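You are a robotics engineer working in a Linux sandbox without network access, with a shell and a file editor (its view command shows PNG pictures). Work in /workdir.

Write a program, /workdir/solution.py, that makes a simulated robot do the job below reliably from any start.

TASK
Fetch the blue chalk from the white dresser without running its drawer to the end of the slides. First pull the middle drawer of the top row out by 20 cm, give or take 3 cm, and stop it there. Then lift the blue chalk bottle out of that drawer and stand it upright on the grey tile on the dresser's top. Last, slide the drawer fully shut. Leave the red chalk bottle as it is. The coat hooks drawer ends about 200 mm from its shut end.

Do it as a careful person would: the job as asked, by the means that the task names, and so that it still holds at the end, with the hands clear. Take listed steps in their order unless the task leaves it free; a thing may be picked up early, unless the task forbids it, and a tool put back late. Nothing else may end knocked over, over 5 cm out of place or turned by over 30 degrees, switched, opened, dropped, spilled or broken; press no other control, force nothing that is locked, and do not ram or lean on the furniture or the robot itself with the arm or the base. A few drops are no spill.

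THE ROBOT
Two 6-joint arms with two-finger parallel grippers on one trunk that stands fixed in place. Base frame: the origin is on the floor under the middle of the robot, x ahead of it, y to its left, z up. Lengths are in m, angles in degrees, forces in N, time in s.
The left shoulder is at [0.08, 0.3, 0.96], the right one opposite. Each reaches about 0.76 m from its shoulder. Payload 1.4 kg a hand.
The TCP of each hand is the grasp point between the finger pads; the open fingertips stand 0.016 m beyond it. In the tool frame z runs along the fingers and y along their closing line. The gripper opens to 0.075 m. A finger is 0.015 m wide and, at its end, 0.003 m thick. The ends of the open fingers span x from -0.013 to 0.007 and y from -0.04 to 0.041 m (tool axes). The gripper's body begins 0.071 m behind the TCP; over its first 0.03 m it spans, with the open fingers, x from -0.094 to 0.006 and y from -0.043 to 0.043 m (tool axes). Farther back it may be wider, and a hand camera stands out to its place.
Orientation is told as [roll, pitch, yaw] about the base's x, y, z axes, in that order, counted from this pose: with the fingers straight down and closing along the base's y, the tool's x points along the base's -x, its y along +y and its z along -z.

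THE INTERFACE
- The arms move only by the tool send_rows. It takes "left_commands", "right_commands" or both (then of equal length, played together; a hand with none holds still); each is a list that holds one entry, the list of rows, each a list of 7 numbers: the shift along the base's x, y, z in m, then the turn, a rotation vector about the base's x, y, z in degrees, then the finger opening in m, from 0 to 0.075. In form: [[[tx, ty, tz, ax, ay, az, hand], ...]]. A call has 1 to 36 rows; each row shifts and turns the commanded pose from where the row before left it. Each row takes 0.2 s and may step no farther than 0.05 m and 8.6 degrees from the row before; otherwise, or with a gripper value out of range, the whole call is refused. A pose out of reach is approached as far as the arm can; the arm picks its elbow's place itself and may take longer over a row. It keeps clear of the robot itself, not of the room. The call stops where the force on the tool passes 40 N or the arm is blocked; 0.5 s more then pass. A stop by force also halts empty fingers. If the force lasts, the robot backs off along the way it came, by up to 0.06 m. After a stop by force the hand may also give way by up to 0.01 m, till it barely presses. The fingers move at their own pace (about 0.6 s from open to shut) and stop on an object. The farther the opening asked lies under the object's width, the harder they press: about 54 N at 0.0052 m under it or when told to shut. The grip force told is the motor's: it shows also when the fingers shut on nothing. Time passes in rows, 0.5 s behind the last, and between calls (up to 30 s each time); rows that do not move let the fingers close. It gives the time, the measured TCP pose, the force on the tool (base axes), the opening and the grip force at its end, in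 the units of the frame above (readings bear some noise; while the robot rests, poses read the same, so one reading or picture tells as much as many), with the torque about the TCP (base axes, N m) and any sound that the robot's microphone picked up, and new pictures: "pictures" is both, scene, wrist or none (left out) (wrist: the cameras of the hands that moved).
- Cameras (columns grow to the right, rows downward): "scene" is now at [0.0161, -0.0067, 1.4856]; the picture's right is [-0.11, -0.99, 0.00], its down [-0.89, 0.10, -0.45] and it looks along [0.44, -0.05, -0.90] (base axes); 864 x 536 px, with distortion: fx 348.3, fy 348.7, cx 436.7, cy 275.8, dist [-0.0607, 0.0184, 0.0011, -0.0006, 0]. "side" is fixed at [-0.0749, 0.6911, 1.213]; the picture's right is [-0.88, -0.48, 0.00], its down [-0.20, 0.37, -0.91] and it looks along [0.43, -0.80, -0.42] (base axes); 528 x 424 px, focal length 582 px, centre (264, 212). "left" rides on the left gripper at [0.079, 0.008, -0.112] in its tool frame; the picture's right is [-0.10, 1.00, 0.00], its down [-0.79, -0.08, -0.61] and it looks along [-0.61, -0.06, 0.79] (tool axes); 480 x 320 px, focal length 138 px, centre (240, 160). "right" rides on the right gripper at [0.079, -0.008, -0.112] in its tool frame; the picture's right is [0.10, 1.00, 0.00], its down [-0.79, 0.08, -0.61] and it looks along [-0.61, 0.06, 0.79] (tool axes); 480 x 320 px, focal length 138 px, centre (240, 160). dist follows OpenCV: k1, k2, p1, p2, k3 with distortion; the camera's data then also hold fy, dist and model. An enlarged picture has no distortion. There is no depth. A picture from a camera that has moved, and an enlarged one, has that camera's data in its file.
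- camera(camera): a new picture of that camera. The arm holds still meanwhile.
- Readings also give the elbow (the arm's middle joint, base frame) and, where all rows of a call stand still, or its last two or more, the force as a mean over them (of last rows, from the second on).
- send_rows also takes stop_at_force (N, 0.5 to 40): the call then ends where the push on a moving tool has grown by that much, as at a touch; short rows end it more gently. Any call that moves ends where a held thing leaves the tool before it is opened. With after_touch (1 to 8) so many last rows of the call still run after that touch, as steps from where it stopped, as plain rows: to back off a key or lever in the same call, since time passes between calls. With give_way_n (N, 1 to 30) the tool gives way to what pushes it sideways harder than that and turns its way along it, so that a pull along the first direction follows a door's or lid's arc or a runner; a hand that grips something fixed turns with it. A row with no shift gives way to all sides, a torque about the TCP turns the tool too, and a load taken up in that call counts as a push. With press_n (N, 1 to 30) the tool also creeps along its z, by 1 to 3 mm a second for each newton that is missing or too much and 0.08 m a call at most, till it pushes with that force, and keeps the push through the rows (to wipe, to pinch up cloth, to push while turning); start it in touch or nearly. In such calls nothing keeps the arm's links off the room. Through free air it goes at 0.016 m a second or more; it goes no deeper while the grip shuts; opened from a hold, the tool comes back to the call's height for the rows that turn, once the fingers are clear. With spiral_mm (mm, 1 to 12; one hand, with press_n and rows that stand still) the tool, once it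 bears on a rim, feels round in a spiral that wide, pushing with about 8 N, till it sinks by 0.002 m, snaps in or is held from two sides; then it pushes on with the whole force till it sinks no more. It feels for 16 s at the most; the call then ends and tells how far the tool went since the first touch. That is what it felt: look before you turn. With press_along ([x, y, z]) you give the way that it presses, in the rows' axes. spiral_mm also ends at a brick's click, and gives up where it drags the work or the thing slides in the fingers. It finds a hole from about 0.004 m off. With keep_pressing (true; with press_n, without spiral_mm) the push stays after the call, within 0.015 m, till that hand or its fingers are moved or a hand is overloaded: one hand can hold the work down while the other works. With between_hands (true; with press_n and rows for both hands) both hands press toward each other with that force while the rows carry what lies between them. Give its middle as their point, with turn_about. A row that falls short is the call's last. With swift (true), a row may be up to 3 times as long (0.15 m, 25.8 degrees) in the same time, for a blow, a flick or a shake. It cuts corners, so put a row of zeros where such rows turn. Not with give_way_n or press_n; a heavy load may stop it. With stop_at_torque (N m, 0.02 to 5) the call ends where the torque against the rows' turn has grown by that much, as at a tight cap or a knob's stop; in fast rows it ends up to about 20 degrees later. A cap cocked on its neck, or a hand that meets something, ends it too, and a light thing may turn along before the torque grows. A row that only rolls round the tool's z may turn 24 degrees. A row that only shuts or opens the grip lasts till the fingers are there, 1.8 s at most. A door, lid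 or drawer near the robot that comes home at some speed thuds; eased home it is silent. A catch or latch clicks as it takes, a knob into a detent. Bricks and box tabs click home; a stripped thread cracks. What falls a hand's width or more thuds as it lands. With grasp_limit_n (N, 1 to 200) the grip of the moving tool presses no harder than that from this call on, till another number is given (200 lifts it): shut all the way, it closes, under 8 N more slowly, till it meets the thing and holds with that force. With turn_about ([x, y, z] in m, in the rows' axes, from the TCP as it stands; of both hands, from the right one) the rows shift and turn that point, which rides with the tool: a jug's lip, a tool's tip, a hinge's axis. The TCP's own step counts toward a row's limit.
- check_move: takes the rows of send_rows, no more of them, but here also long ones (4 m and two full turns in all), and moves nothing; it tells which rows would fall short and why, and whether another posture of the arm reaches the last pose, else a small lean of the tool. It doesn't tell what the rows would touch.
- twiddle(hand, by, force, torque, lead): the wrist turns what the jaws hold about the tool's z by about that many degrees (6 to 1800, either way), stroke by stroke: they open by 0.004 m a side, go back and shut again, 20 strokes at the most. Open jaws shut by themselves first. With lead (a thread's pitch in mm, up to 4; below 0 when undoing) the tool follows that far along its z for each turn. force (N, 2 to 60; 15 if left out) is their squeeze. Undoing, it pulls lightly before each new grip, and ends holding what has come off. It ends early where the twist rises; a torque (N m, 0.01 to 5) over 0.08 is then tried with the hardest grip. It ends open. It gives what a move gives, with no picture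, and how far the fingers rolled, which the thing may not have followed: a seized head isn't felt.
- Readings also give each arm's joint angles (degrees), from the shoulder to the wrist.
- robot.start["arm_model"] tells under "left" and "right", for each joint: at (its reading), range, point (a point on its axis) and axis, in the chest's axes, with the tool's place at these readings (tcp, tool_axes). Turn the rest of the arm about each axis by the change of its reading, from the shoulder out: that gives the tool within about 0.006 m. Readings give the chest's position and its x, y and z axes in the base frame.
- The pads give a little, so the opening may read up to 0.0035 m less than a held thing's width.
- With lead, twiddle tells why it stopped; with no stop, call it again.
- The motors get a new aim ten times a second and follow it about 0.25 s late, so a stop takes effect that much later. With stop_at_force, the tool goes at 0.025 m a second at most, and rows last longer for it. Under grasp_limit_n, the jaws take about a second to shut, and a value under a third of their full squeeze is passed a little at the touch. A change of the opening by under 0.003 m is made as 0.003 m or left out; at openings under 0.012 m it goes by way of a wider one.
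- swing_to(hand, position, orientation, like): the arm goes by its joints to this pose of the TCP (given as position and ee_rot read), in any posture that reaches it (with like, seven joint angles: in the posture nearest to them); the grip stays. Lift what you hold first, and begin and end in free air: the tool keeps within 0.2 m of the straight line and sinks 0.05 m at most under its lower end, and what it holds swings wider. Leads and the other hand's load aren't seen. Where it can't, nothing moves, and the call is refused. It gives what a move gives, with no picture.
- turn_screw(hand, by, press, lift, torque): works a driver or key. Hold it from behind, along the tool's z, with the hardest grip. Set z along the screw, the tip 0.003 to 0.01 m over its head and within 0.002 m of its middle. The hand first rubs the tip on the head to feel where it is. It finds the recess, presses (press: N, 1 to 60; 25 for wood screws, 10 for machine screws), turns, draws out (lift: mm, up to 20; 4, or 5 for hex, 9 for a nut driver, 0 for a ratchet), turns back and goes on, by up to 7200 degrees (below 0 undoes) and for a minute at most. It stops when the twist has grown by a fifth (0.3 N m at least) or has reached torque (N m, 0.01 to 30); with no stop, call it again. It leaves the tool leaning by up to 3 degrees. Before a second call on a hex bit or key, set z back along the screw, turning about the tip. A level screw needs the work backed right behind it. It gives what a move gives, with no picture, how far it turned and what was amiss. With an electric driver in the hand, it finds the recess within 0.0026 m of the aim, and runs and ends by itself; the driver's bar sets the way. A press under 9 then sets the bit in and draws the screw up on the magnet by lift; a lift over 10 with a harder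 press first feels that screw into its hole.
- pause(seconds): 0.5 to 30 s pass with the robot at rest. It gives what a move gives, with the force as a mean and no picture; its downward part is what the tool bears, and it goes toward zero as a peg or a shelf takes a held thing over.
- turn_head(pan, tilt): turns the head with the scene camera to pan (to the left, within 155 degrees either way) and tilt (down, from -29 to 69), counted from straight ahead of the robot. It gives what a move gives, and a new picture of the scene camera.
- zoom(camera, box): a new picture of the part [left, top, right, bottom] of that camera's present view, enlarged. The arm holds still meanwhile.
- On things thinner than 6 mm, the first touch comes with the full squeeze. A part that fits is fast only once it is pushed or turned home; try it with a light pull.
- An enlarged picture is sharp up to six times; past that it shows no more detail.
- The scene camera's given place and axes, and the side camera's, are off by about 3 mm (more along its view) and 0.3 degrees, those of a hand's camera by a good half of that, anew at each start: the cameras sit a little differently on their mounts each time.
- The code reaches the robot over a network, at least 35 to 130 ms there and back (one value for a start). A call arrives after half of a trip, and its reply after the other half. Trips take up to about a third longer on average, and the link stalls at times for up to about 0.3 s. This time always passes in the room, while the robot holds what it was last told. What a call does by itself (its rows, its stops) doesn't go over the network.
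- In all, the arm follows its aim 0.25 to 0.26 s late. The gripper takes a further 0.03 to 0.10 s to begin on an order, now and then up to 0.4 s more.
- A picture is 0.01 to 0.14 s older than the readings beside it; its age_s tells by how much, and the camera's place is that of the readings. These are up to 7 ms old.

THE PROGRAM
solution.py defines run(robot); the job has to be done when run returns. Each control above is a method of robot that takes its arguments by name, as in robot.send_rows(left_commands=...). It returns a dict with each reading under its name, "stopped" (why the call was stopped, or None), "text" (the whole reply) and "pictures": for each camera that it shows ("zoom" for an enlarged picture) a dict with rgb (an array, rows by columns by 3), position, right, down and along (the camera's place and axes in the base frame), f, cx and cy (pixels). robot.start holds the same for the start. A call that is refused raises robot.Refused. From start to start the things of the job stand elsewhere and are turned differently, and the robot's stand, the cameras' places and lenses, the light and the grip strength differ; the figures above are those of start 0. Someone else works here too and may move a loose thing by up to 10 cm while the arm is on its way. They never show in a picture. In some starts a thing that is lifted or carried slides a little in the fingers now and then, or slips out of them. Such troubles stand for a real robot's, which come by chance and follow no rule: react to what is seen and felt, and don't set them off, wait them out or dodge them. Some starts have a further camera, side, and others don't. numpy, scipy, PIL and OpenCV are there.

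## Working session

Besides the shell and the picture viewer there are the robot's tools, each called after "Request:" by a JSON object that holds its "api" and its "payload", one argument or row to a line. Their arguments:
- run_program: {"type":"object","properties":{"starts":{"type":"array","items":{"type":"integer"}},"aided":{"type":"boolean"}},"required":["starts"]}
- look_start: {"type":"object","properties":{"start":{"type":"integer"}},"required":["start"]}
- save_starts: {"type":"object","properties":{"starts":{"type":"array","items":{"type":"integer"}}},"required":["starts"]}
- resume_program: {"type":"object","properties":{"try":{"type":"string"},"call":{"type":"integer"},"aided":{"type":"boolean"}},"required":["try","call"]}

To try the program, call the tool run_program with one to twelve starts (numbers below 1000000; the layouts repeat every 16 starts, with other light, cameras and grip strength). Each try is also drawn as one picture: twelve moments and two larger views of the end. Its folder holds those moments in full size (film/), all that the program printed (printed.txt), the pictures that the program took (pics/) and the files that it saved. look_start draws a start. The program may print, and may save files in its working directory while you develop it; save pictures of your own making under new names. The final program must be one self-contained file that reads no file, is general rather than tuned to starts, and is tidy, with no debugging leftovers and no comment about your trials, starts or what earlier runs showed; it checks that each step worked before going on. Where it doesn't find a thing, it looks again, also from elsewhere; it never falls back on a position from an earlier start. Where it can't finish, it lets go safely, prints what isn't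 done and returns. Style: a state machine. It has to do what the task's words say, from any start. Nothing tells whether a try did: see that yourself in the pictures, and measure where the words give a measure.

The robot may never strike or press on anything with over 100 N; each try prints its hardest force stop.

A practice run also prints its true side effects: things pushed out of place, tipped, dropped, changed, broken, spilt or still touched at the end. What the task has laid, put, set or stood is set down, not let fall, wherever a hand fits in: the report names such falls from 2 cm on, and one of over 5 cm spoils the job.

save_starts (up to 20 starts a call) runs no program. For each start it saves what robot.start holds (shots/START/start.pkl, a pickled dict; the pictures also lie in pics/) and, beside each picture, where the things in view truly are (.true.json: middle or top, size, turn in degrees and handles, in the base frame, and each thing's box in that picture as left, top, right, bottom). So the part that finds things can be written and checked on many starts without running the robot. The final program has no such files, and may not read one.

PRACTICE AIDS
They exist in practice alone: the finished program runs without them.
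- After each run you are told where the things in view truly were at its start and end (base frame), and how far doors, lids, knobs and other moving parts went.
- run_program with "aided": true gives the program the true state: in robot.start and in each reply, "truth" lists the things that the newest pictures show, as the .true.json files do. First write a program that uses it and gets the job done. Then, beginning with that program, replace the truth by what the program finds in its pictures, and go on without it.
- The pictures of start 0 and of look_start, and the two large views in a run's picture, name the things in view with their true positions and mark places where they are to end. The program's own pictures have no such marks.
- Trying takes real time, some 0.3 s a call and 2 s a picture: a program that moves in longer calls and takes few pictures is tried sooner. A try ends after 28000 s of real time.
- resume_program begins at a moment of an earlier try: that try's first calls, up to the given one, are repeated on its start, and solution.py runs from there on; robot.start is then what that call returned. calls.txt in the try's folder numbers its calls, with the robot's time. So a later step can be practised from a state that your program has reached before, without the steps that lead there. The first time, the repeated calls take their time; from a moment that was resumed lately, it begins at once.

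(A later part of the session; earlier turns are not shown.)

```bash
cd /workdir && cat src/40_body.py; head -c 1500 runs/023_start104/calls.txt; ls runs/023_start104
```

```text
# --------------------------------------------------------------------------- the robot

class Trouble(Exception):
    """A step cannot be carried out as planned."""


class Hand:
    """One arm: what it reads, what it was told to hold, and how far it truly is from its reading."""

    def __init__(self, robot, name):
        self.robot, self.name, self.reading = robot, name, robot.start
        self.side = 1 if name == "left" else -1
        self.arm = Arm(robot.start["arm_model"][name], np.array(robot.start["chest position"], float))
        self.grip, self.aim, self.error = WIDE_OPEN, self.read(), (np.zeros(3), np.eye(3))

    def read(self):
        turn = Rotation.from_euler("xyz", self.reading[self.name + "_ee_rot"], degrees=True)
        return np.array(self.reading[self.name + "_position"], float), turn.as_matrix() @ TOOL_AT_ZERO

    def pose(self):
        p, axes = self.read()
        return p + axes @ self.error[0], axes @ self.error[1]

    def wrist(self):
        p, axes = self.pose()
        return p + axes @ self.arm.wrist_in_tool

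    def correct(self, shift, turn):
        """Take in that the hand is truly where this motion takes it."""
        (p, axes), (read_p, read_axes) = self.pose(), self.read()
        self.error = (shift + turn @ p - read_p) @ read_axes, read_axes.T @ turn @ axes

    def start_afresh(self):
        """Forget the error; the hand, empty and in free air, is at its aim."""
        self.aim, self.error = self.read(), (np.zeros(3), np.eye(3))

    def lag(self):
        return self.aim[0] - self.read()[0]

    def width(self):
        return self.reading[self.name + "_width"]

    def force(self):
        return np.array(self.reading[self.name + "_force"], float)

    def spheres(self):
        """Spheres (x, y, z, radius) over the arm as it stands, from its base to its fingertips."""
        p, axes = self.pose()
        _, centres, radii = self.arm.solve(p, axes)
        balls = hand_spheres(self.width())
        upper_arm = np.c_[np.linspace(centres[-1], self.arm.base, 6), np.full(6, 0.06)]
        return np.vstack([np.c_[centres, radii], upper_arm, np.c_[p + balls[:, :3] @ axes.T, balls[:, 3]]])

    def play(self, rows, **options):
        """Play rows and keep track of the aim; tells whether all were played with the arm's links clear."""
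        was_leaning = "leant on" in self.reading["text"]
        self.reading = self.robot.send_rows(**{self.name + "_commands": [np.asarray(rows).tolist()]}, **options)
        self.grip, text = rows[-1][6], self.reading["text"]
        if self.reading["stopped"]:
            self.aim = self.read()
            return False
        short = re.search(r"out of reach.*?row (\d+)", text)
        played = rows[:int(short[1])] if short else rows
        for row in played:
            self.aim = self.aim[0] + row[:3], turned(self.aim[1], np.radians(row[3:6]))
        return len(played) == len(rows) and (was_leaning or "leant on" not in text)

    def set_grip(self, opening, **options):
        self.play([[0.0] * 6 + [opening]], **options)

    def rows(self, p, axes, step):
        """Rows that lead the aim along poses, starting and ending gently."""
        p, axes = np.vstack([self.aim[0], p]), np.concatenate([[self.aim[1]], axes])
        count = int(np.ceil(path_run(p, axes)[-1] / step)) + 2
        pace = np.minimum(np.minimum(np.arange(1, count + 1), np.arange(count, 0, -1)), 3)
        p, axes = resample(p, axes, np.r_[0, np.cumsum(pace)] / pace.sum())
        return np.c_[np.diff(p, axis=0), np.degrees(turn_between(axes[:-1], axes[1:])), np.full(count, self.grip)]

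    def can_aim(self, p, axes):
        """Whether the robot itself finds the straight way to this aim within reach."""
        rows = self.rows([p], [axes], 0.03)
        return "fall short" not in self.robot.check_move(**{self.name + "_commands": [rows.tolist()]})["text"]

    def follow(self, p, axes, step):
        """Lead the aim along poses; tells whether it got to the last one."""
        rows = self.rows(p, axes, step)
        return all(self.play(part) for part in np.array_split(rows, int(np.ceil(len(rows) / 36))))

    def glide(self, p, axes, step):
        return self.follow([p], [axes], step)

    def nudge(self, shift, step):
        return self.glide(self.aim[0] + shift, self.aim[1], step)

    def steer(self, p, axes, step):
        """Lead the tool along poses, aiming off by as much as it hangs off its aim; ease off if it is held back."""
        loaded = self.grip == 0
        most = MOST_LAG_LOADED if loaded else MOST_LAG
        lag = self.lag() / max(1, np.linalg.norm(self.lag()) / (0.7 * most))
        twist = turn_between(self.read()[1], self.aim[1])
        axes = axes @ self.error[1].T
        p, axes = p - axes @ self.error[0] + lag, turned(axes, twist)
        if self.follow(self.arm.within_reach(p, axes), axes, step) and np.linalg.norm(self.lag()) <= most:
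            return
        cause = self.reading["stopped"] or "it can go no farther"
        self.glide(self.read()[0] + lag * loaded, turned(self.read()[1], twist * loaded), 0.01)
        if np.linalg.norm(self.lag()) > most:  # it gave way freely, so it is the record of the aim that is off
            self.aim = self.read()
        raise Trouble(f"the {self.name} arm was stopped: {cause}")

    def track(self, path, start=0, end=None):
        """Follow a path in stretches, the shorter and slower the less room there is."""
        run = path_run(path.p, path.axes)
        end = len(run) - 1 if end is None else end
        while start < end:
            stretch = np.clip(6 * np.minimum.accumulate(path.gap[start:end + 1]) - 0.03, 0.02, 0.3)
            count = max(1, np.sum(run[start:end + 1] - run[start] <= stretch) - 1)
            part = slice(start + 1, start + count + 1)
            self.steer(path.p[part], path.axes[part], np.clip(stretch[count] / 5, 0.008, 0.03))
            start += count

    def draw_back(self, shift):
        """Move straight on in short stretches, keeping to the line."""
        p, axes = self.pose()
        for share in (0.15, 0.35, 0.65, 1):
            self.steer(p[None] + share * shift, axes[None], 0.008)

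    def settle(self, p, axes, within=0.002):
        """Bring the tool, in free air, to a pose nearby."""
        for _ in range(4):
            now_p, now_axes = self.pose()
            if np.linalg.norm(p - now_p) < within and np.linalg.norm(turn_between(now_axes, axes)) < np.radians(2):
                break
            self.steer(p[None], axes[None], 0.008)

    def touch_down(self, farthest):
        """Sink till what is held bears on something; tells whether it did."""
        top = self.read()[0][2]
        free_lag = self.lag()[2]
        while top - self.read()[0][2] < farthest:
            before = self.read()[0][2]
            if not self.nudge(-0.005 * UP, 0.005):
                return False
            if before - self.read()[0][2] > 0.0025:
                free_lag = self.lag()[2]
            elif free_lag - self.lag()[2] > 0.011 + 0.15 * abs(free_lag):  # an arm that sags more also sticks more
                return self.nudge(0.006 * UP, 0.005)
        return False


class Eyes:
    """The head's camera and those of the hands."""

    def __init__(self, robot, hands):
        self.robot, self.pan, self.scene = robot, None, View(robot.start["pictures"]["scene"])
        self.mounts = {hand: (Lens(robot.start["pictures"][hand.name]), *hand.read()) for hand in hands}

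    def look(self, pan):
        """A new view from the head, turned to this pan."""
        if pan == self.pan:
            reply = self.robot.camera(camera="scene")
        else:
            reply = self.robot.turn_head(pan=float(pan), tilt=HEAD_TILT)
        self.pan, self.scene = pan, View(reply["pictures"]["scene"])
        return self.scene

    def close_up(self, points, margin, hand=None):
        """An enlarged view of points, from the head or from a hand; None if they are out of sight.

        A hand's view is set where the hand truly is, as far as that is known.
        """
        around = (points[:, None] + margin * np.vstack([np.eye(3), -np.eye(3)])).reshape(-1, 3)
        lens = self.scene
        if hand:
            (lens, start_p, start_axes), (p, axes) = self.mounts[hand], hand.pose()
            around = start_p + (around - p) @ axes @ start_axes.T
        if lens.hidden(around, []).mean() > 0.7:
            return None
        pixels = np.clip(lens.pixels(around), 0, lens.size)
        half = lens.size * np.clip((np.ptp(pixels, axis=0) / lens.size).max(), 1 / 6, 1) / 2
        middle = np.clip((pixels.min(axis=0) + pixels.max(axis=0)) / 2, half, lens.size - half)
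        box = [int(round(v)) for v in (*(middle - half), *(middle + half))]
        view = View(self.robot.zoom(camera=hand.name if hand else "scene", box=box)["pictures"]["zoom"])
        if hand:
            turn = axes @ hand.read()[1].T
            view.position, view.axes = p + turn @ (view.position - hand.read()[0]), view.axes @ turn.T
        return view
1 1.9 s send_rows
2 3.7 s send_rows
3 6.0 s send_rows
4 8.3 s send_rows
5 9.5 s turn_head
6 9.9 s camera
7 10.1 s zoom
8 11.4 s send_rows
9 14.2 s send_rows
10 17.4 s send_rows
11 17.5 s zoom
12 19.1 s send_rows
13 20.5 s send_rows
14 20.6 s zoom
15 22.1 s send_rows
16 22.2 s zoom
17 23.6 s send_rows
18 24.8 s send_rows
19 26.6 s send_rows
20 27.9 s send_rows
21 28.9 s send_rows
22 29.0 s check_move
23 31.3 s send_rows
24 31.4 s check_move
25 33.6 s send_rows
26 33.7 s check_move
27 36.0 s send_rows
28 36.1 s check_move
29 38.3 s send_rows
30 38.4 s check_move
31 40.7 s send_rows
32 40.8 s check_move
33 43.0 s send_rows
34 43.2 s check_move
35 44.6 s send_rows
36 46.6 s send_rows
37 47.6 s send_rows
38 49.1 s send_rows
39 50.5 s send_rows
40 52.3 s send_rows
41 54.0 s send_rows
42 56.4 s send_rows
43 58.8 s send_rows
44 61.5 s send_rows
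45 62.7 s send_rows
46 62.8 s camera
47 63.0 s zoom
48 63.2 s camera
49 63.4 s zoom
50 66.5 s send_rows
51 69.5 s send_rows
52 71.9 s send_rows
53 73.6 s send_rows
54 73.7 s zoom
55 75.8 s send_rows
56 76.0 s zoom
57 77.3 s send_rows
58 78.7 s send_rows
59 80.4 s send_rows
60 82.0 s send_rows
61 82.1 s zoom
62 83.9 s send_rows
63 85.3 s send_rows
64 85.4 s zoom
65 86.8 s send_rows
66 88.6 s send_rows
67 90.0 s send_rows
68 90.8 s send_rows
69 92.7 s send_rows
70 93.9 s send_rows
71 96.8 s send_rows
72 98.4 s send_rows
73 100.1 s send_rows
74 101.7 s send_rows
75 103.7 s send_rows
76 105.9 s send_rows
77 109.0 s send_rows
78 111.2 s send_rows
7calls.txt
film
film.png
pics
printed.txt
solution.py
```

View /workdir/runs/023_start104/film.png

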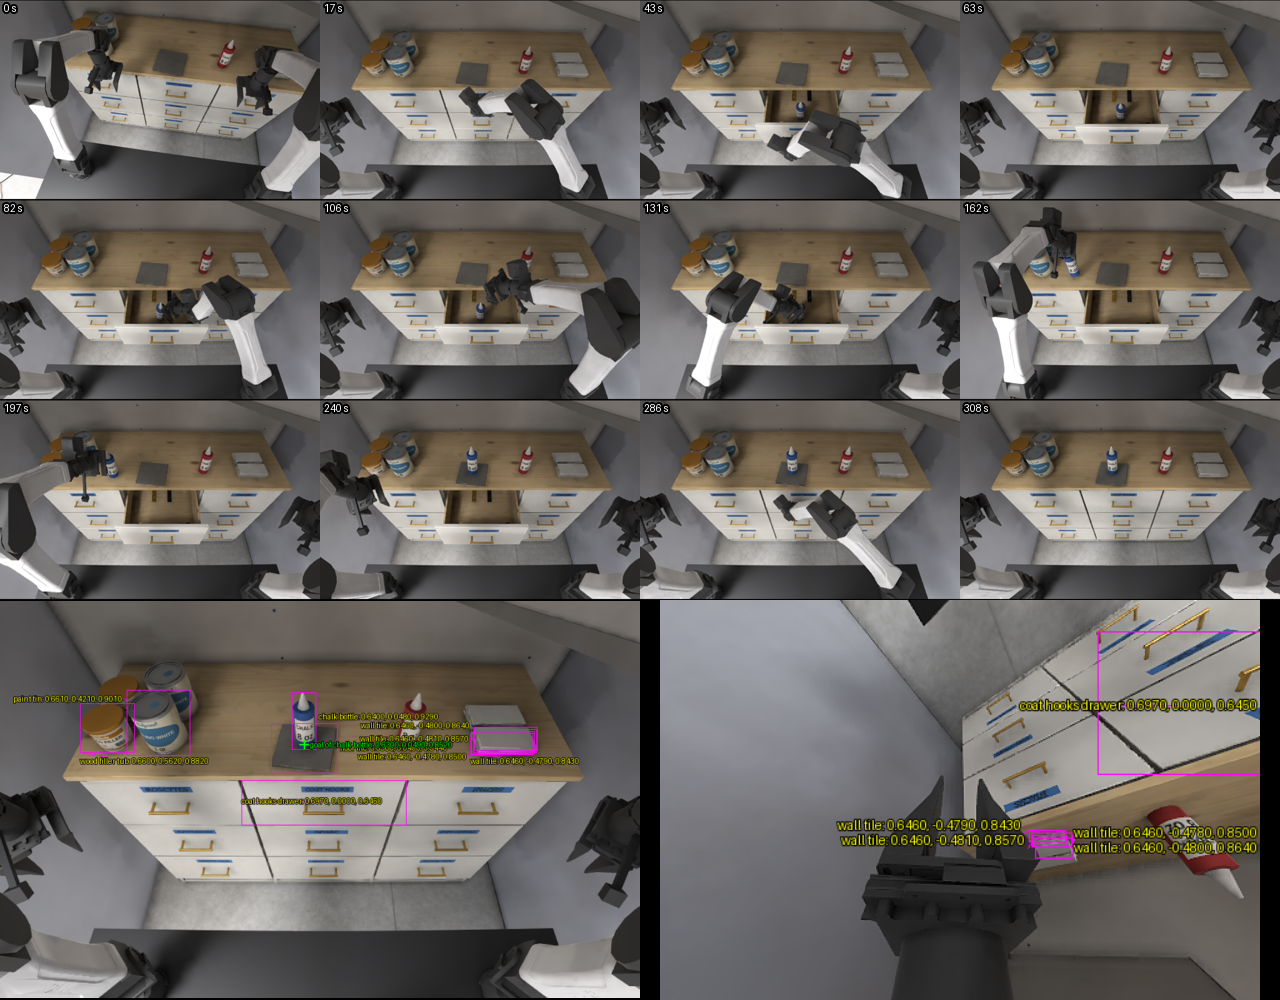

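View /workdir/runs/023_start105/film.png

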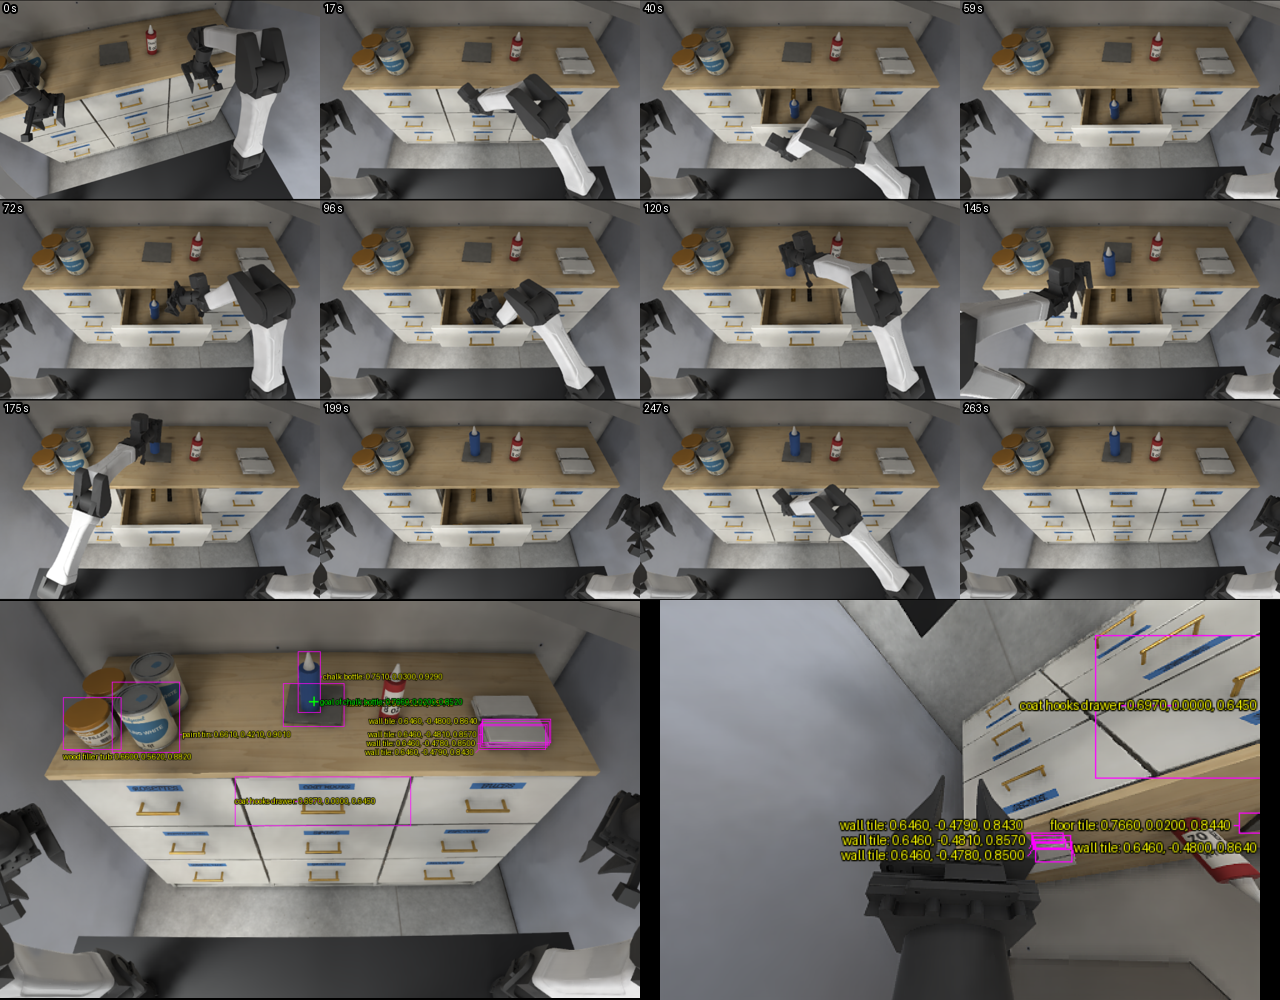

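View /workdir/runs/023_start107/film.png

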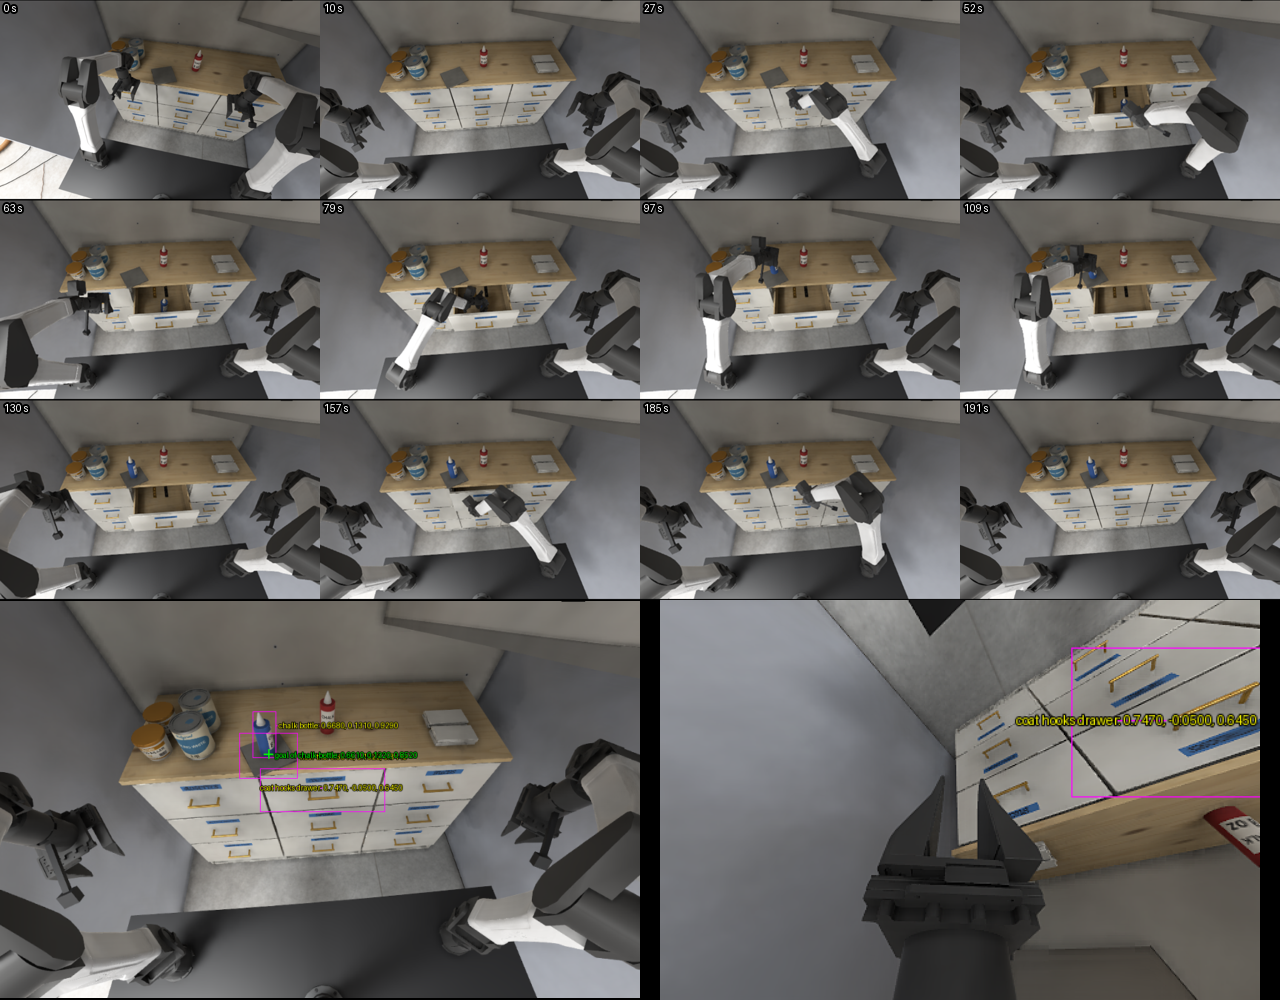

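```bash
cd /workdir && cat dev/mk.sh dev/none.py dev/lg.sh; ls dev; cat src/00_head.py
```

```text
#!/bin/bash
cd /workdir; if [ -z "$1" ]; then cat src/*.py > solution.py; else cat src/*.py dev/harness.py "$@" > solution.py; fi; python3 -c "import ast;ast.parse(open('solution.py').read())"

#!/bin/bash
# lg.sh run start [awk-state-regex] [width]
f=/workdir/runs/$(printf %03d $1)_start$2/log.txt
grep -v "zoom {\|camera {" $f | sed -e 's/array(//g' -e 's/  */ /g' | awk -v re="^STATE ($3)" '$0 ~ /^STATE/ {f=($0 ~ re)} f' | cut -c1-${4:-170}
a.png
b.png
base.py
c1.py
data.py
ed.py
gaps.py
gm.py
h1.py
h2.py
harness.py
kin.py
lg.sh
m0.png
m1.png
m2.png
m3.png
mk.sh
mont.py
none.py
off.py
ov.py
p1.py
p2.py
p3.py
p4.py
p5.py
p6.py
p7.py
p8.py
p9.py
pr.py
pr2.py
q1.py
q10.py
q11.py
q12.py
q2.py
q3.py
q4.py
q5.py
q6.py
q7.py
q8.py
q9.py
seg.sh
sets.py
shift.py
sm.py
src_019
src_021
src_023
src_old
t1.py
t2.py
t3.py
t4.py
t5.py
topple.py
tr.py
w0.png
w10.png
"""Fetch the blue chalk from the dresser's top middle drawer and stand it on the grey tile.

The state machine (class Job) runs:
    find_dresser -> grip_drawer -> slide -> leave_drawer -> check_drawer        the drawer is 20 cm out
    -> survey -> grasp -> carry -> line_up -> set_down -> survey                the bottle is on the tile
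    -> grip_drawer -> push_shut -> leave_drawer -> check_drawer -> survey       the drawer is shut
    -> finish
check_drawer and survey measure the result and repeat what didn't work; any trouble leads to recover.
"""
import re
from collections import Counter, namedtuple

import cv2
import numpy as np
from scipy import ndimage
from scipy.linalg import block_diag
from scipy.optimize import least_squares
from scipy.spatial.distance import cdist
from scipy.spatial.transform import Rotation, Slerp

UP = np.array([0.0, 0.0, 1.0])

# The robot
TOOL_AT_ZERO = np.diag([-1.0, 1.0, -1.0])
PLATE_BOX = ([-0.10, -0.46, 0.80], [0.162, 0.46, 0.872])
PEDESTAL_RADIUS = 0.06
MAST = np.array([-0.03, 0.0, 0.045])  # x, y and radius of the head's mast
WIDE_OPEN, PALM = 0.075, 0.071
REACH_PER_DEGREE = 0.0012  # spare reach that is worth a degree of spare joint travel
SPARE_REACH = 0.003  # by so much an aim stays short of the arm's full stretch
ARM_STRETCH = 0.0004  # metres that the tool yields to a newton, unseen by the readings
MOST_OFF = 0.032  # a thing seen farther than this from its place has been moved
MOST_LAG, MOST_LAG_LOADED = 0.024, 0.055  # a hand farther than this from its aim presses on something

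# The dresser, in its own frame (see Room); boxes are mirrored to the right
HANDLE_Z, ROW_PITCH, COLUMN_PITCH = 0.703, 0.24, 0.436
BAR_HALF, BAR_RADIUS, POST_SIDE, POST_RADIUS = 0.0575, 0.0045, 0.05, 0.004
FRONT, FRONT_INSIDE, FRONT_TOP = 0.034, 0.053, 0.809
FLOOR_Z, RIM_Z, INSIDE_HALF, BOARD = 0.593, 0.717, 0.191, 0.013  # the wooden box behind the front
TOP_EDGE, TOP_BACK, TOP_HALF, TOP_UNDER, TOP_Z, RAIL_UNDER = 0.026, 0.50, 0.665, 0.82, 0.84, 0.80
WALL_SIDE = 0.76
SOFFIT_SIDE, SOFFIT_Z, SOFFIT_SLOPE = -0.26, 1.255, 0.33  # the sloping ceiling over the right part
CARCASS_BOXES = [([TOP_EDGE, -1, TOP_UNDER], [1, TOP_HALF, TOP_Z]),
                 ([FRONT_INSIDE, -1, RAIL_UNDER], [1, TOP_HALF, TOP_Z]),
                 ([FRONT, INSIDE_HALF + BOARD, 0], [1, TOP_HALF, TOP_Z]),
                 ([-BAR_RADIUS, COLUMN_PITCH - BAR_HALF, 0], [1, COLUMN_PITCH + BAR_HALF, HANDLE_Z + BAR_RADIUS])]
DRAWER_BOXES = [([FRONT, -1, 0], [FRONT_INSIDE, COLUMN_PITCH / 2, FRONT_TOP]),
                ([FRONT, -1, 0], [FRONT_INSIDE + BOARD, INSIDE_HALF, RIM_Z]),
                ([FRONT, INSIDE_HALF, 0], [1, INSIDE_HALF + BOARD, RIM_Z]),
                ([FRONT, -1, 0], [1, INSIDE_HALF, FLOOR_Z])]
CLUTTER_HEIGHT = 0.165
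MAP_LOW, MAP_CELL = np.array([TOP_EDGE, -TOP_HALF]), 0.004

# The chalk bottles and the tile
BOTTLE_RADIUS, BOTTLE_BODY, BOTTLE_HEIGHT = 0.0255, 0.118, 0.16
TILE_HALF, TILE_Z = 0.075, 0.849
TILE_SHADE = 0.9  # the tile is darker than this share of the wood's brightness

# Grips on the bottle: the fingers' tilt from its axis and their height over its foot
GRIPS = np.array([(tilt, height) for tilt in range(-10, 91, 5) for height in (0.072, 0.085, 0.099, 0.112)
                  if (BOTTLE_HEIGHT - height) * np.cos(np.radians(tilt)) < PALM - 0.008])
GRIP_COST = 0.2 * np.exp((GRIPS[:, 1] - BOTTLE_BODY) / 0.012)  # a high grip leaves the bottle little room to slide
REGRASP_COST = 0.15
AROUND_BOTTLE, AROUND_BAR = 0.069, 0.03  # finger openings
BOTTLE_SQUEEZE = 40
STANDOFF, HOVER = 0.06, 0.04

# The drawer's travel
OPEN_LEAST, OPEN_WISHED, OPEN_MOST = 0.177, 0.213, 0.223
HALF_SHUT, SHUT_WITHIN = 0.13, 0.002
MOST_DRAG, STUCK_FORCE, MOST_PUSH = 28.0, 7.0, 38.0
MOST_VISITS = 12

# Sight
HEAD_TILT = 57.0
GLANCES = (0, 25, -25)  # the head's pans, from facing the dresser, that are tried in turn
OUTLINE_WORTH = 20  # an outline tells as much as so many points measured apart
HAND_DOUBT = [0.008] * 3 + [0.06] * 3  # how far a hand may be shifted, and turned about its wrist
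PLACE_DOUBT = [0.012, 0.012, 0.008] + [0.005] * 3  # the same for a carried bottle, about its foot
SEAT_DOUBT = [0.008, 0.0015, 0.008, 0.005, 0.08, 0.005]  # and for a bottle between the pads, in the tool's axes
CLEAR_TURN = np.radians(12)  # a smaller turn of the bottle can't be told from reflections on the fingers

# Paths
ARC = 0.22  # metres of path that a radian of turn counts for
ROOM_ENOUGH, ROOM_WANTED, TAUTNESS = 0.006, 0.06, 2.0
```

```bash
cd /workdir && cat dev/harness.py && dev/mk.sh dev/none.py && md5sum solution.py
```

```text
# ---- dev harness
import pickle, time, functools
np.set_printoptions(precision=4, suppress=True, linewidth=220)
class Logged:
    def __init__(s, robot):
        s._r = robot; s.start = robot.start; s.Refused = robot.Refused; s.log = [('start', {}, robot.start)]; s.f = open('log.txt', 'w'); s.job=None; s.truth={}
    def note(s, *a):
        print(*a, file=s.f, flush=True)
    def __getattr__(s, name):
        fn = getattr(s._r, name)
        def call(**k):
            r = fn(**k); s.log.append((name, k, r))
            for t in r.get('truth') or []:
                s.truth[t['name']+str(t.get('colour',''))]=t
            if name == 'send_rows':
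                for h in ('left', 'right'):
                    if h + '_commands' in k:
                        rows = np.array(k[h + '_commands'][0]); lag=''
                        if s.job:
                            H=[x for x in s.job.hands if x.name==h][0]; lag=((H.aim[0]+rows[:,:3].sum(0)-r[h+'_position'])*1000).round(0)
                        extra = [l for l in r['text'].split('\n') if not l.startswith(('t:', 'left_', 'right_', 'chest', 'head', 'left joints', 'right joints'))]
                        s.note(f"  [{len(s.log)-1}] t{r['t']} {h[0]} n{len(rows)} d{(rows[:,:3].sum(0)*1000).round(0)} a{rows[:,3:6].sum(0).round(0)} g{rows[-1,6]:.3f} ->", r[h + '_position'], r[h + '_ee_rot'], 'lag',lag, 'F', r[h + '_force'], 'w', r[h + '_width'], r[h + '_grip_force'], r['stopped'] or '', extra or '')
            elif name!='check_move' or 'short' in r['text']: s.note(f"  [{len(s.log)-1}] {name}", k if name != 'check_move' else r['text'])
            return r
        return call
    def save(s):
        pickle.dump(s.log, open('log.pkl', 'wb'))
def fmt(o,room=None):
    if isinstance(o,Bottle): return f"B{o.foot.round(4)}{o.axis.round(3)}"
    if isinstance(o,Tile): return f"T{o.middle.round(4)}"
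    if isinstance(o,Hold):
        z=o.axes[:,2]; y=o.axes[:,1]
        return f"H {o.hand.name} {o.p.round(3)} az{(np.degrees(np.arctan2(y[1],y[0]))+90)%360-180:.0f} t{np.degrees(np.arctan2(-o.axes[2,0],-z[2])):.0f} way{np.degrees(np.arccos(o.way[2])):.0f}"
    if isinstance(o,tuple): return '('+', '.join(fmt(x) for x in o)+')'
    if isinstance(o,(Path,View)): return ''
    return str(o)
def run(robot):
    robot=Logged(robot); job=Job(robot); robot.job=job; G=globals(); fits=[]
    def wrap(owner,name,state=False):
        fn=getattr(owner,name) if owner is not None else G[name]
        @functools.wraps(fn)
        def w(*a,**k):
            if state: robot.note('STATE',name,f'cpu{time.process_time():.0f}')
            try: r=fn(*a,**k)
            except Trouble as e:
                robot.note('TROUBLE',name,e); raise
            errs=[((h.error[0]*1000).round(1),np.degrees(Rotation.from_matrix(h.error[1]).as_rotvec()).round(1)) for h in job.hands if h.error[0].any()]
            if state: robot.note('  END',name,'opening',job.room and round(job.room.opening,4),'bottle',fmt(job.bottle),'held',fmt(job.held),'hold',fmt(job.hold),fmt(job.room and job.room.tile),'err',errs)
            elif name=='correct': robot.note('  ERR',errs)
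            else:
                if name=='match_bottle': bs=(a[1],r and a[1].in_base(*r))
                elif name=='find_bottle': bs=(None,r)
                else: bs=(None,None)
                robot.note('  SEE',name,fmt(bs) if 'bottle' in name else fmt(r) if name=='survey_top' else r and (r[0]+r[1]@a[1].handle(a[2]),np.degrees(Rotation.from_matrix(r[1]).as_rotvec()).round(1)))
                fits.append((len(robot.log)-1,name,a[0].position,a[0].axes,[x and (x.foot,x.axis) for x in bs]))
            return r
        if owner is None: G[name]=w
        else: setattr(owner,name,w)
    for n in 'find_dresser grip_drawer slide push_shut leave_drawer check_drawer survey search_drawer grasp carry line_up set_down recover finish give_up'.split():
        if hasattr(Job,n): wrap(Job,n,True)
    for n in 'match_handle match_bottle find_bottle survey_top'.split(): wrap(None,n)
    wrap(Hand,'correct')
    try: (G['go'](robot,job) if 'go' in G else job.run())
    finally: robot.save(); pickle.dump(fits,open('fits.pkl','wb'))
092731a5dd1701a025bda0c2d2adb851  solution.py
```

Request:
{"api": "run_program", "payload": {
  "starts": [104,105,107]
}}

```text
start 104: the program ran to its end; ended at 314 s after 210 calls; force stops 0; side effects: none; picture: runs/024_start104/film.png
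truly, at the start (base frame, m): coat hooks drawer middle [0.697, 0.0, 0.645], slid to 0.0 (shut 0.0, open 0.32); floor tile middle [0.63, 0.049, 0.844], turned -98.0 degrees; chalk bottle middle [0.653, -0.22, 0.92], turned -90.0 degrees; paint tin middle [0.661, 0.421, 0.901], turned -92.0 degrees; wall tile middle [0.646, -0.478, 0.85], turned -89.0 degrees; wall tile middle [0.646, -0.48, 0.864], turned -91.0 degrees; wall tile middle [0.646, -0.481, 0.857], turned -91.0 degrees; wall tile middle [0.646, -0.479, 0.843], turned -90.0 degrees; wood filler tub middle [0.66, 0.562, 0.882], turned -88.0 degrees; wall tile middle [0.736, -0.479, 0.857], turned -94.0 degrees; wall tile middle [0.735, -0.481, 0.864], turned -89.0 degrees; wall tile middle [0.736, -0.478, 0.85], turned -87.0 degrees; wall tile middle [0.736, -0.482, 0.843], turned -94.0 degrees; paint tin middle [0.784, 0.42, 0.901], turned -86.0 degrees; bulbs drawer middle [0.697, -0.436, 0.645], slid to 0.0 (shut 0.0, open 0.32); rosettes drawer middle [0.697, 0.436, 0.645], slid to 0.0 (shut 0.0, open 0.32)
truly, at the end (base frame, m): coat hooks drawer middle [0.697, 0.0, 0.645], slid to -0.0 (shut 0.0, open 0.32); chalk bottle middle [0.634, 0.057, 0.929], turned -119.0 degrees; floor tile middle [0.63, 0.049, 0.844], turned -98.0 degrees; wall tile middle [0.646, -0.48, 0.864], turned -91.0 degrees; wall tile middle [0.646, -0.481, 0.857], turned -91.0 degrees; wall tile middle [0.646, -0.478, 0.85], turned -89.0 degrees; wall tile middle [0.646, -0.479, 0.843], turned -90.0 degrees; paint tin middle [0.661, 0.421, 0.901], turned -92.0 degrees; wood filler tub middle [0.66, 0.562, 0.882], turned -88.0 degrees
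truly, parts that move: coat hooks drawer slides from 0 (shut) to 320 (open) mm: 0 at the start, 0 to 206.7 on the way, -0 at the end; bulbs drawer slides from 0 (shut) to 320 (open) mm: 0 at the start, 0 to 0 on the way, 0 at the end; rosettes drawer slides from 0 (shut) to 320 (open) mm: 0 at the start, 0 to 0 on the way, 0 at the end; spare drawer slides from 0 (shut) to 320 (open) mm: 0 at the start, 0 to 0 on the way, 0 at the end
grasp: the right arm was stopped: it can go no farther
recover: the right arm was stopped: it can go no farther
Done: the blue chalk stands on the tile and the drawer is shut.

start 105: the program ran to its end; ended at 264 s after 186 calls; force stops 0; side effects: none; picture: runs/024_start105/film.png
truly, at the start (base frame, m): coat hooks drawer middle [0.697, 0.0, 0.645], slid to 0.0 (shut 0.0, open 0.32); floor tile middle [0.766, 0.02, 0.844], turned 176.0 degrees; paint tin middle [0.661, 0.421, 0.901], turned -92.0 degrees; wall tile middle [0.646, -0.478, 0.85], turned -89.0 degrees; wall tile middle [0.646, -0.48, 0.864], turned -91.0 degrees; wall tile middle [0.646, -0.481, 0.857], turned -91.0 degrees; wall tile middle [0.646, -0.479, 0.843], turned -90.0 degrees; chalk bottle middle [0.72, -0.173, 0.92], turned -90.0 degrees; wood filler tub middle [0.66, 0.562, 0.882], turned -88.0 degrees; wall tile middle [0.736, -0.479, 0.857], turned -94.0 degrees; wall tile middle [0.735, -0.481, 0.864], turned -89.0 degrees; wall tile middle [0.736, -0.478, 0.85], turned -87.0 degrees; wall tile middle [0.736, -0.482, 0.843], turned -94.0 degrees; bulbs drawer middle [0.697, -0.436, 0.645], slid to 0.0 (shut 0.0, open 0.32); paint tin middle [0.784, 0.42, 0.901], turned -86.0 degrees; rosettes drawer middle [0.697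, 0.436, 0.645], slid to 0.0 (shut 0.0, open 0.32)
truly, at the end (base frame, m): coat hooks drawer middle [0.697, 0.0, 0.645], slid to -0.0 (shut 0.0, open 0.32); chalk bottle middle [0.739, 0.025, 0.929], turned 133.0 degrees; floor tile middle [0.766, 0.02, 0.844], turned 176.0 degrees; wall tile middle [0.646, -0.48, 0.864], turned -91.0 degrees; wall tile middle [0.646, -0.481, 0.857], turned -91.0 degrees; wall tile middle [0.646, -0.478, 0.85], turned -89.0 degrees; wall tile middle [0.646, -0.479, 0.843], turned -90.0 degrees; paint tin middle [0.661, 0.421, 0.901], turned -92.0 degrees; wood filler tub middle [0.66, 0.562, 0.882], turned -88.0 degrees
truly, parts that move: coat hooks drawer slides from 0 (shut) to 320 (open) mm: 0 at the start, 0 to 207.8 on the way, -0 at the end; bulbs drawer slides from 0 (shut) to 320 (open) mm: 0 at the start, 0 to 0 on the way, 0 at the end; rosettes drawer slides from 0 (shut) to 320 (open) mm: 0 at the start, 0 to 0 on the way, 0 at the end; spare drawer slides from 0 (shut) to 320 (open) mm: 0 at the start, 0 to 0 on the way, 0 at the end
carry: the right arm was stopped: it can go no farther
Done: the blue chalk stands on the tile and the drawer is shut.

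start 107: the program ran to its end; ended at 193 s after 136 calls; force stops 1, the hardest at 40 N; side effects: none; picture: runs/024_start107/film.png
truly, at the start (base frame, m): coat hooks drawer middle [0.747, -0.05, 0.645], slid to 0.0 (shut 0.0, open 0.32); floor tile middle [0.661, 0.132, 0.844], turned 114.0 degrees; paint tin middle [0.711, 0.371, 0.901], turned -92.0 degrees; wall tile middle [0.696, -0.528, 0.85], turned -89.0 degrees; wall tile middle [0.696, -0.53, 0.864], turned -91.0 degrees; wood filler tub middle [0.71, 0.512, 0.882], turned -88.0 degrees; wall tile middle [0.696, -0.529, 0.843], turned -90.0 degrees; wall tile middle [0.696, -0.531, 0.857], turned -91.0 degrees; rosettes drawer middle [0.747, 0.386, 0.645], slid to 0.0 (shut 0.0, open 0.32); chalk bottle middle [0.77, -0.08, 0.92], turned -90.0 degrees; paint tin middle [0.834, 0.37, 0.901], turned -86.0 degrees
truly, at the end (base frame, m): coat hooks drawer middle [0.747, -0.05, 0.645], slid to 0.0 (shut 0.0, open 0.32); chalk bottle middle [0.668, 0.131, 0.929], turned -1.0 degrees; floor tile middle [0.661, 0.132, 0.844], turned 114.0 degrees
truly, parts that move: coat hooks drawer slides from 0 (shut) to 320 (open) mm: 0 at the start, 0 to 218 on the way, 0 at the end; rosettes drawer slides from 0 (shut) to 320 (open) mm: 0 at the start, 0 to 0 on the way, 0 at the end; spare drawer slides from 0 (shut) to 320 (open) mm: 0 at the start, 0 to 0 on the way, 0 at the end
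Done: the blue chalk stands on the tile and the drawer is shut.
```

```bash
cd /workdir; md5sum solution.py; f=runs/024_start104/log.txt; n=$(grep -n TROUBLE $f | head -1 | cut -d: -f1); grep -n TROUBLE $f; sed -n "$((n-22)),$((n+22))p" $f | grep -v "zoom {\|camera {" | sed -e 's/array(//g' -e 's/  */ /g' | cut -c1-260
```

```text
092731a5dd1701a025bda0c2d2adb851  solution.py
90:TROUBLE grasp the right arm was stopped: it can go no farther
95:TROUBLE recover the right arm was stopped: it can go no farther
 SEE match_bottle (B[0.5025 0.0031 0.593 ][-0. 0. 1.], B[0.5024 0.0125 0.5975][-0.01 -0.022 1. ])
 ERR [([ 4. , -2.7, -1. ]), [0.6, 1.4, 0.5]))]
 [52] t72.3 r n7 d[ 2. 19. -66.] a[ 2. -1. -5.] g0.069 -> [0.4656, -0.0322, 0.7536] [-0.7, -57.1, 64.8] lag [-2. 2. -5.] F [0.3, -0.7, 4.2] w 0.0696 0.0 
 SEE match_bottle (B[0.5025 0.0031 0.593 ][-0. 0. 1.], B[0.5031 0.0046 0.5913][-0.008 -0.006 1. ])
 ERR [([ 2.2, -3.3, -2.4]), [0.7, 1.9, 0.9]))]
 [54] t73.8 r n3 d[-5. -1. -4.] a[-0. 0. -0.] g0.069 -> [0.4615, -0.033, 0.7514] [-0.9, -57.3, 65.1] lag [-3. 1. -7.] F [0.7, 0.0, 1.5] w 0.0696 0.0 
 [55] t75.4 r n5 d[ 5. 0. -17.] a[-0. 0. -1.] g0.069 -> [0.4622, -0.033, 0.7325] [0.0, -56.2, 62.9] lag [ 1. 2. -6.] F [-3.1, -2.2, 1.0] w 0.0696 0.1 
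 [56] t77.0 r n5 d[ 10. 0. -13.] a[ 0. -1. -1.] g0.069 -> [0.4727, -0.031, 0.7195] [-1.2, -56.9, 63.0] lag [ 0. 0. -6.] F [-2.0, -0.3, 2.2] w 0.0696 0.1 
 [57] t78.7 r n5 d[ 6. -1. -15.] a[ 0. 0. -1.] g0.069 -> [0.477, -0.0322, 0.7037] [-0.2, -56.9, 61.4] lag [ 2. 0. -5.] F [-2.8, -0.7, 3.4] w 0.0696 0.0 
 SEE match_bottle (B[0.5025 0.0031 0.593 ][-0. 0. 1.], B[0.5048 0.002 0.5924][-0.006 -0.006 1. ])
 ERR [([ 1. , -1.3, -2.3]), [0.2, 2.4, 0.7]))]
 [59] t80.5 r n5 d[ 9. 10. -11.] a[ 0. -1. -1.] g0.069 -> [0.4889, -0.0247, 0.6933] [-1.2, -57.4, 61.3] lag [-1. 2. -6.] F [-2.4, -2.1, 3.3] w 0.0696 0.0 
 [60] t81.9 r n4 d[ 2. 11. -9.] a[0. 0. 0.] g0.069 -> [0.4911, -0.0152, 0.6842] [-0.9, -57.6, 61.0] lag [-1. 4. -6.] F [-2.1, -1.8, 2.4] w 0.0696 0.0 
 SEE match_bottle (B[0.5025 0.0031 0.593 ][-0. 0. 1.], B[0.5014 0.007 0.5933][-0. -0.011 1. ])
 ERR [([ 2.1, -3.6, -4. ]), [0.6, 2.9, 0.6]))]
 [62] t83.4 r n3 d[-1. 4. -0.] a[0. 0. 1.] g0.069 -> [0.493, -0.0107, 0.6854] [-1.1, -57.8, 61.4] lag [-4. 3. -8.] F [-2.4, -1.4, 2.3] w 0.0696 0.0 
 [63] t84.6 r n3 d[-3. -0. -1.] a[0. 0. 0.] g0.069 -> [0.49, -0.0092, 0.6837] [0.1, -58.0, 61.0] lag [-4. 1. -7.] F [0.0, -0.5, 1.1] w 0.0696 0.0 
 [64] t86.5 r n6 d[ 12. 18. -19.] a[-0. -0. -0.] g0.069 -> [0.506, 0.0082, 0.6715] [-1.3, -59.0, 62.0] lag [ -8. 2. -14.] F [-3.1, -3.1, 5.2] w 0.0696 0.1 ['the right forearm leant on something, up to 5 N']
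 [65] t87.9 r n4 d[ 8. -2. 14.] a[ 1. -1. -0.] g0.069 -> [0.5053, 0.006, 0.6707] [0.0, -58.5, 60.4] lag [1. 2. 1.] F [4.0, 1.5, -2.1] w 0.0696 0.1 
TROUBLE grasp the right arm was stopped: it can go no farther
STATE recover cpu5
 [66] t88.7 r n1 d[0. 0. 0.] a[0. 0. 0.] g0.069 -> [0.5057, 0.0053, 0.6703] [0.0, -58.5, 60.4] lag [0. 3. 1.] F [1.4, 0.1, -1.2] w 0.0696 0.1 
 [67] t90.7 r n7 d[-19. -22. 19.] a[-1. 0. 0.] g0.069 -> [0.4856, -0.0167, 0.6856] [0.4, -57.1, 60.3] lag [2. 3. 5.] F [3.6, 1.9, -6.8] w 0.0696 0.1 ['the right forearm leant on something, up to 4 N']
 [68] t92.0 r n3 d[-2. -3. -5.] a[-1. 2. -1.] g0.069 -> [0.4842, -0.0181, 0.6845] [1.0, -56.8, 59.5] lag [1. 1. 1.] F [2.7, 1.1, -3.3] w 0.0696 0.0 
TROUBLE recover the right arm was stopped: it can go no farther
STATE recover cpu5
 [69] t94.7 r n6 d[-12. -13. 7.] a[-0. -0. 0.] g0.069 -> [0.4719, -0.031, 0.6894] [1.9, -56.3, 58.4] lag [2. 2. 3.] F [2.3, 1.9, -3.5] w 0.0696 0.1 
 [70] t96.3 r n5 d[-4. -0. 18.] a[ 0. -1. 2.] g0.069 -> [0.4697, -0.0312, 0.7081] [0.3, -57.0, 61.3] lag [-0. 2. 2.] F [2.0, 1.5, -3.1] w 0.0696 0.1 
 [71] t97.9 r n5 d[-6. 1. 14.] a[-0. 0. 1.] g0.069 -> [0.4638, -0.0311, 0.7219] [1.0, -56.7, 61.9] lag [-0. 2. 3.] F [2.3, 1.4, -3.0] w 0.0696 0.1 
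 [72] t99.6 r n5 d[-4. -0. 16.] a[ 0. -0. 1.] g0.069 -> [0.461, -0.0304, 0.7393] [1.0, -57.0, 62.9] lag [-1. 1. 2.] F [3.4, 1.2, -4.3] w 0.0696 0.2 
 [73] t101.6 r n7 d[-2. -2. 43.] a[-0. 0. 4.] g0.069 -> [0.4548, -0.0344, 0.7795] [1.9, -56.3, 66.0] lag [3. 3. 5.] F [-0.6, -0.3, -3.0] w 0.0696 0.0 
 [74] t103.8 r n8 d[ 7. -13. 112.] a[ 0. -0. -11.] g0.069 -> [0.4672, -0.0439, 0.8981] [0.5, -57.7, 57.0] lag [-3. -1. -2.] F [3.5, 2.1, -1.3] w 0.0696 0.0 
 [75] t107.1 r n13 d[-138. -260. 42.] a[ -6. 32. -58.] g0.069 -> [0.3264, -0.3055, 0.9368] [11.2, -26.5, -11.0] lag [-0. 1. 1.] F [-0.1, 0.4, -1.7] w 0.0696 0.1 
 [76] t109.3 r n8 d[ -79. -149. 20.] a[ -3. 16. -32.] g0.069 -> [0.2475, -0.4527, 0.9593] [0.9, -13.4, -39.7] lag [-0. -1. -2.] F [-1.3, 1.9, -2.0] w 0.0696 0.1 
 END recover opening 0.2058 bottle B[0.5025 0.0031 0.593 ][-0. 0. 1.] held None hold None T[0.625 0.0475 0.849 ] err []
STATE check_drawer cpu6
 SEE match_handle ([ 0.3049, -0.0021, 0.703 ]), [ 0., 0., -0.]))
 END check_drawer opening 0.2058 bottle B[0.5025 0.0031 0.593 ][-0. 0. 1.] held None hold None T[0.625 0.0475 0.849 ] err []
STATE survey cpu6
```

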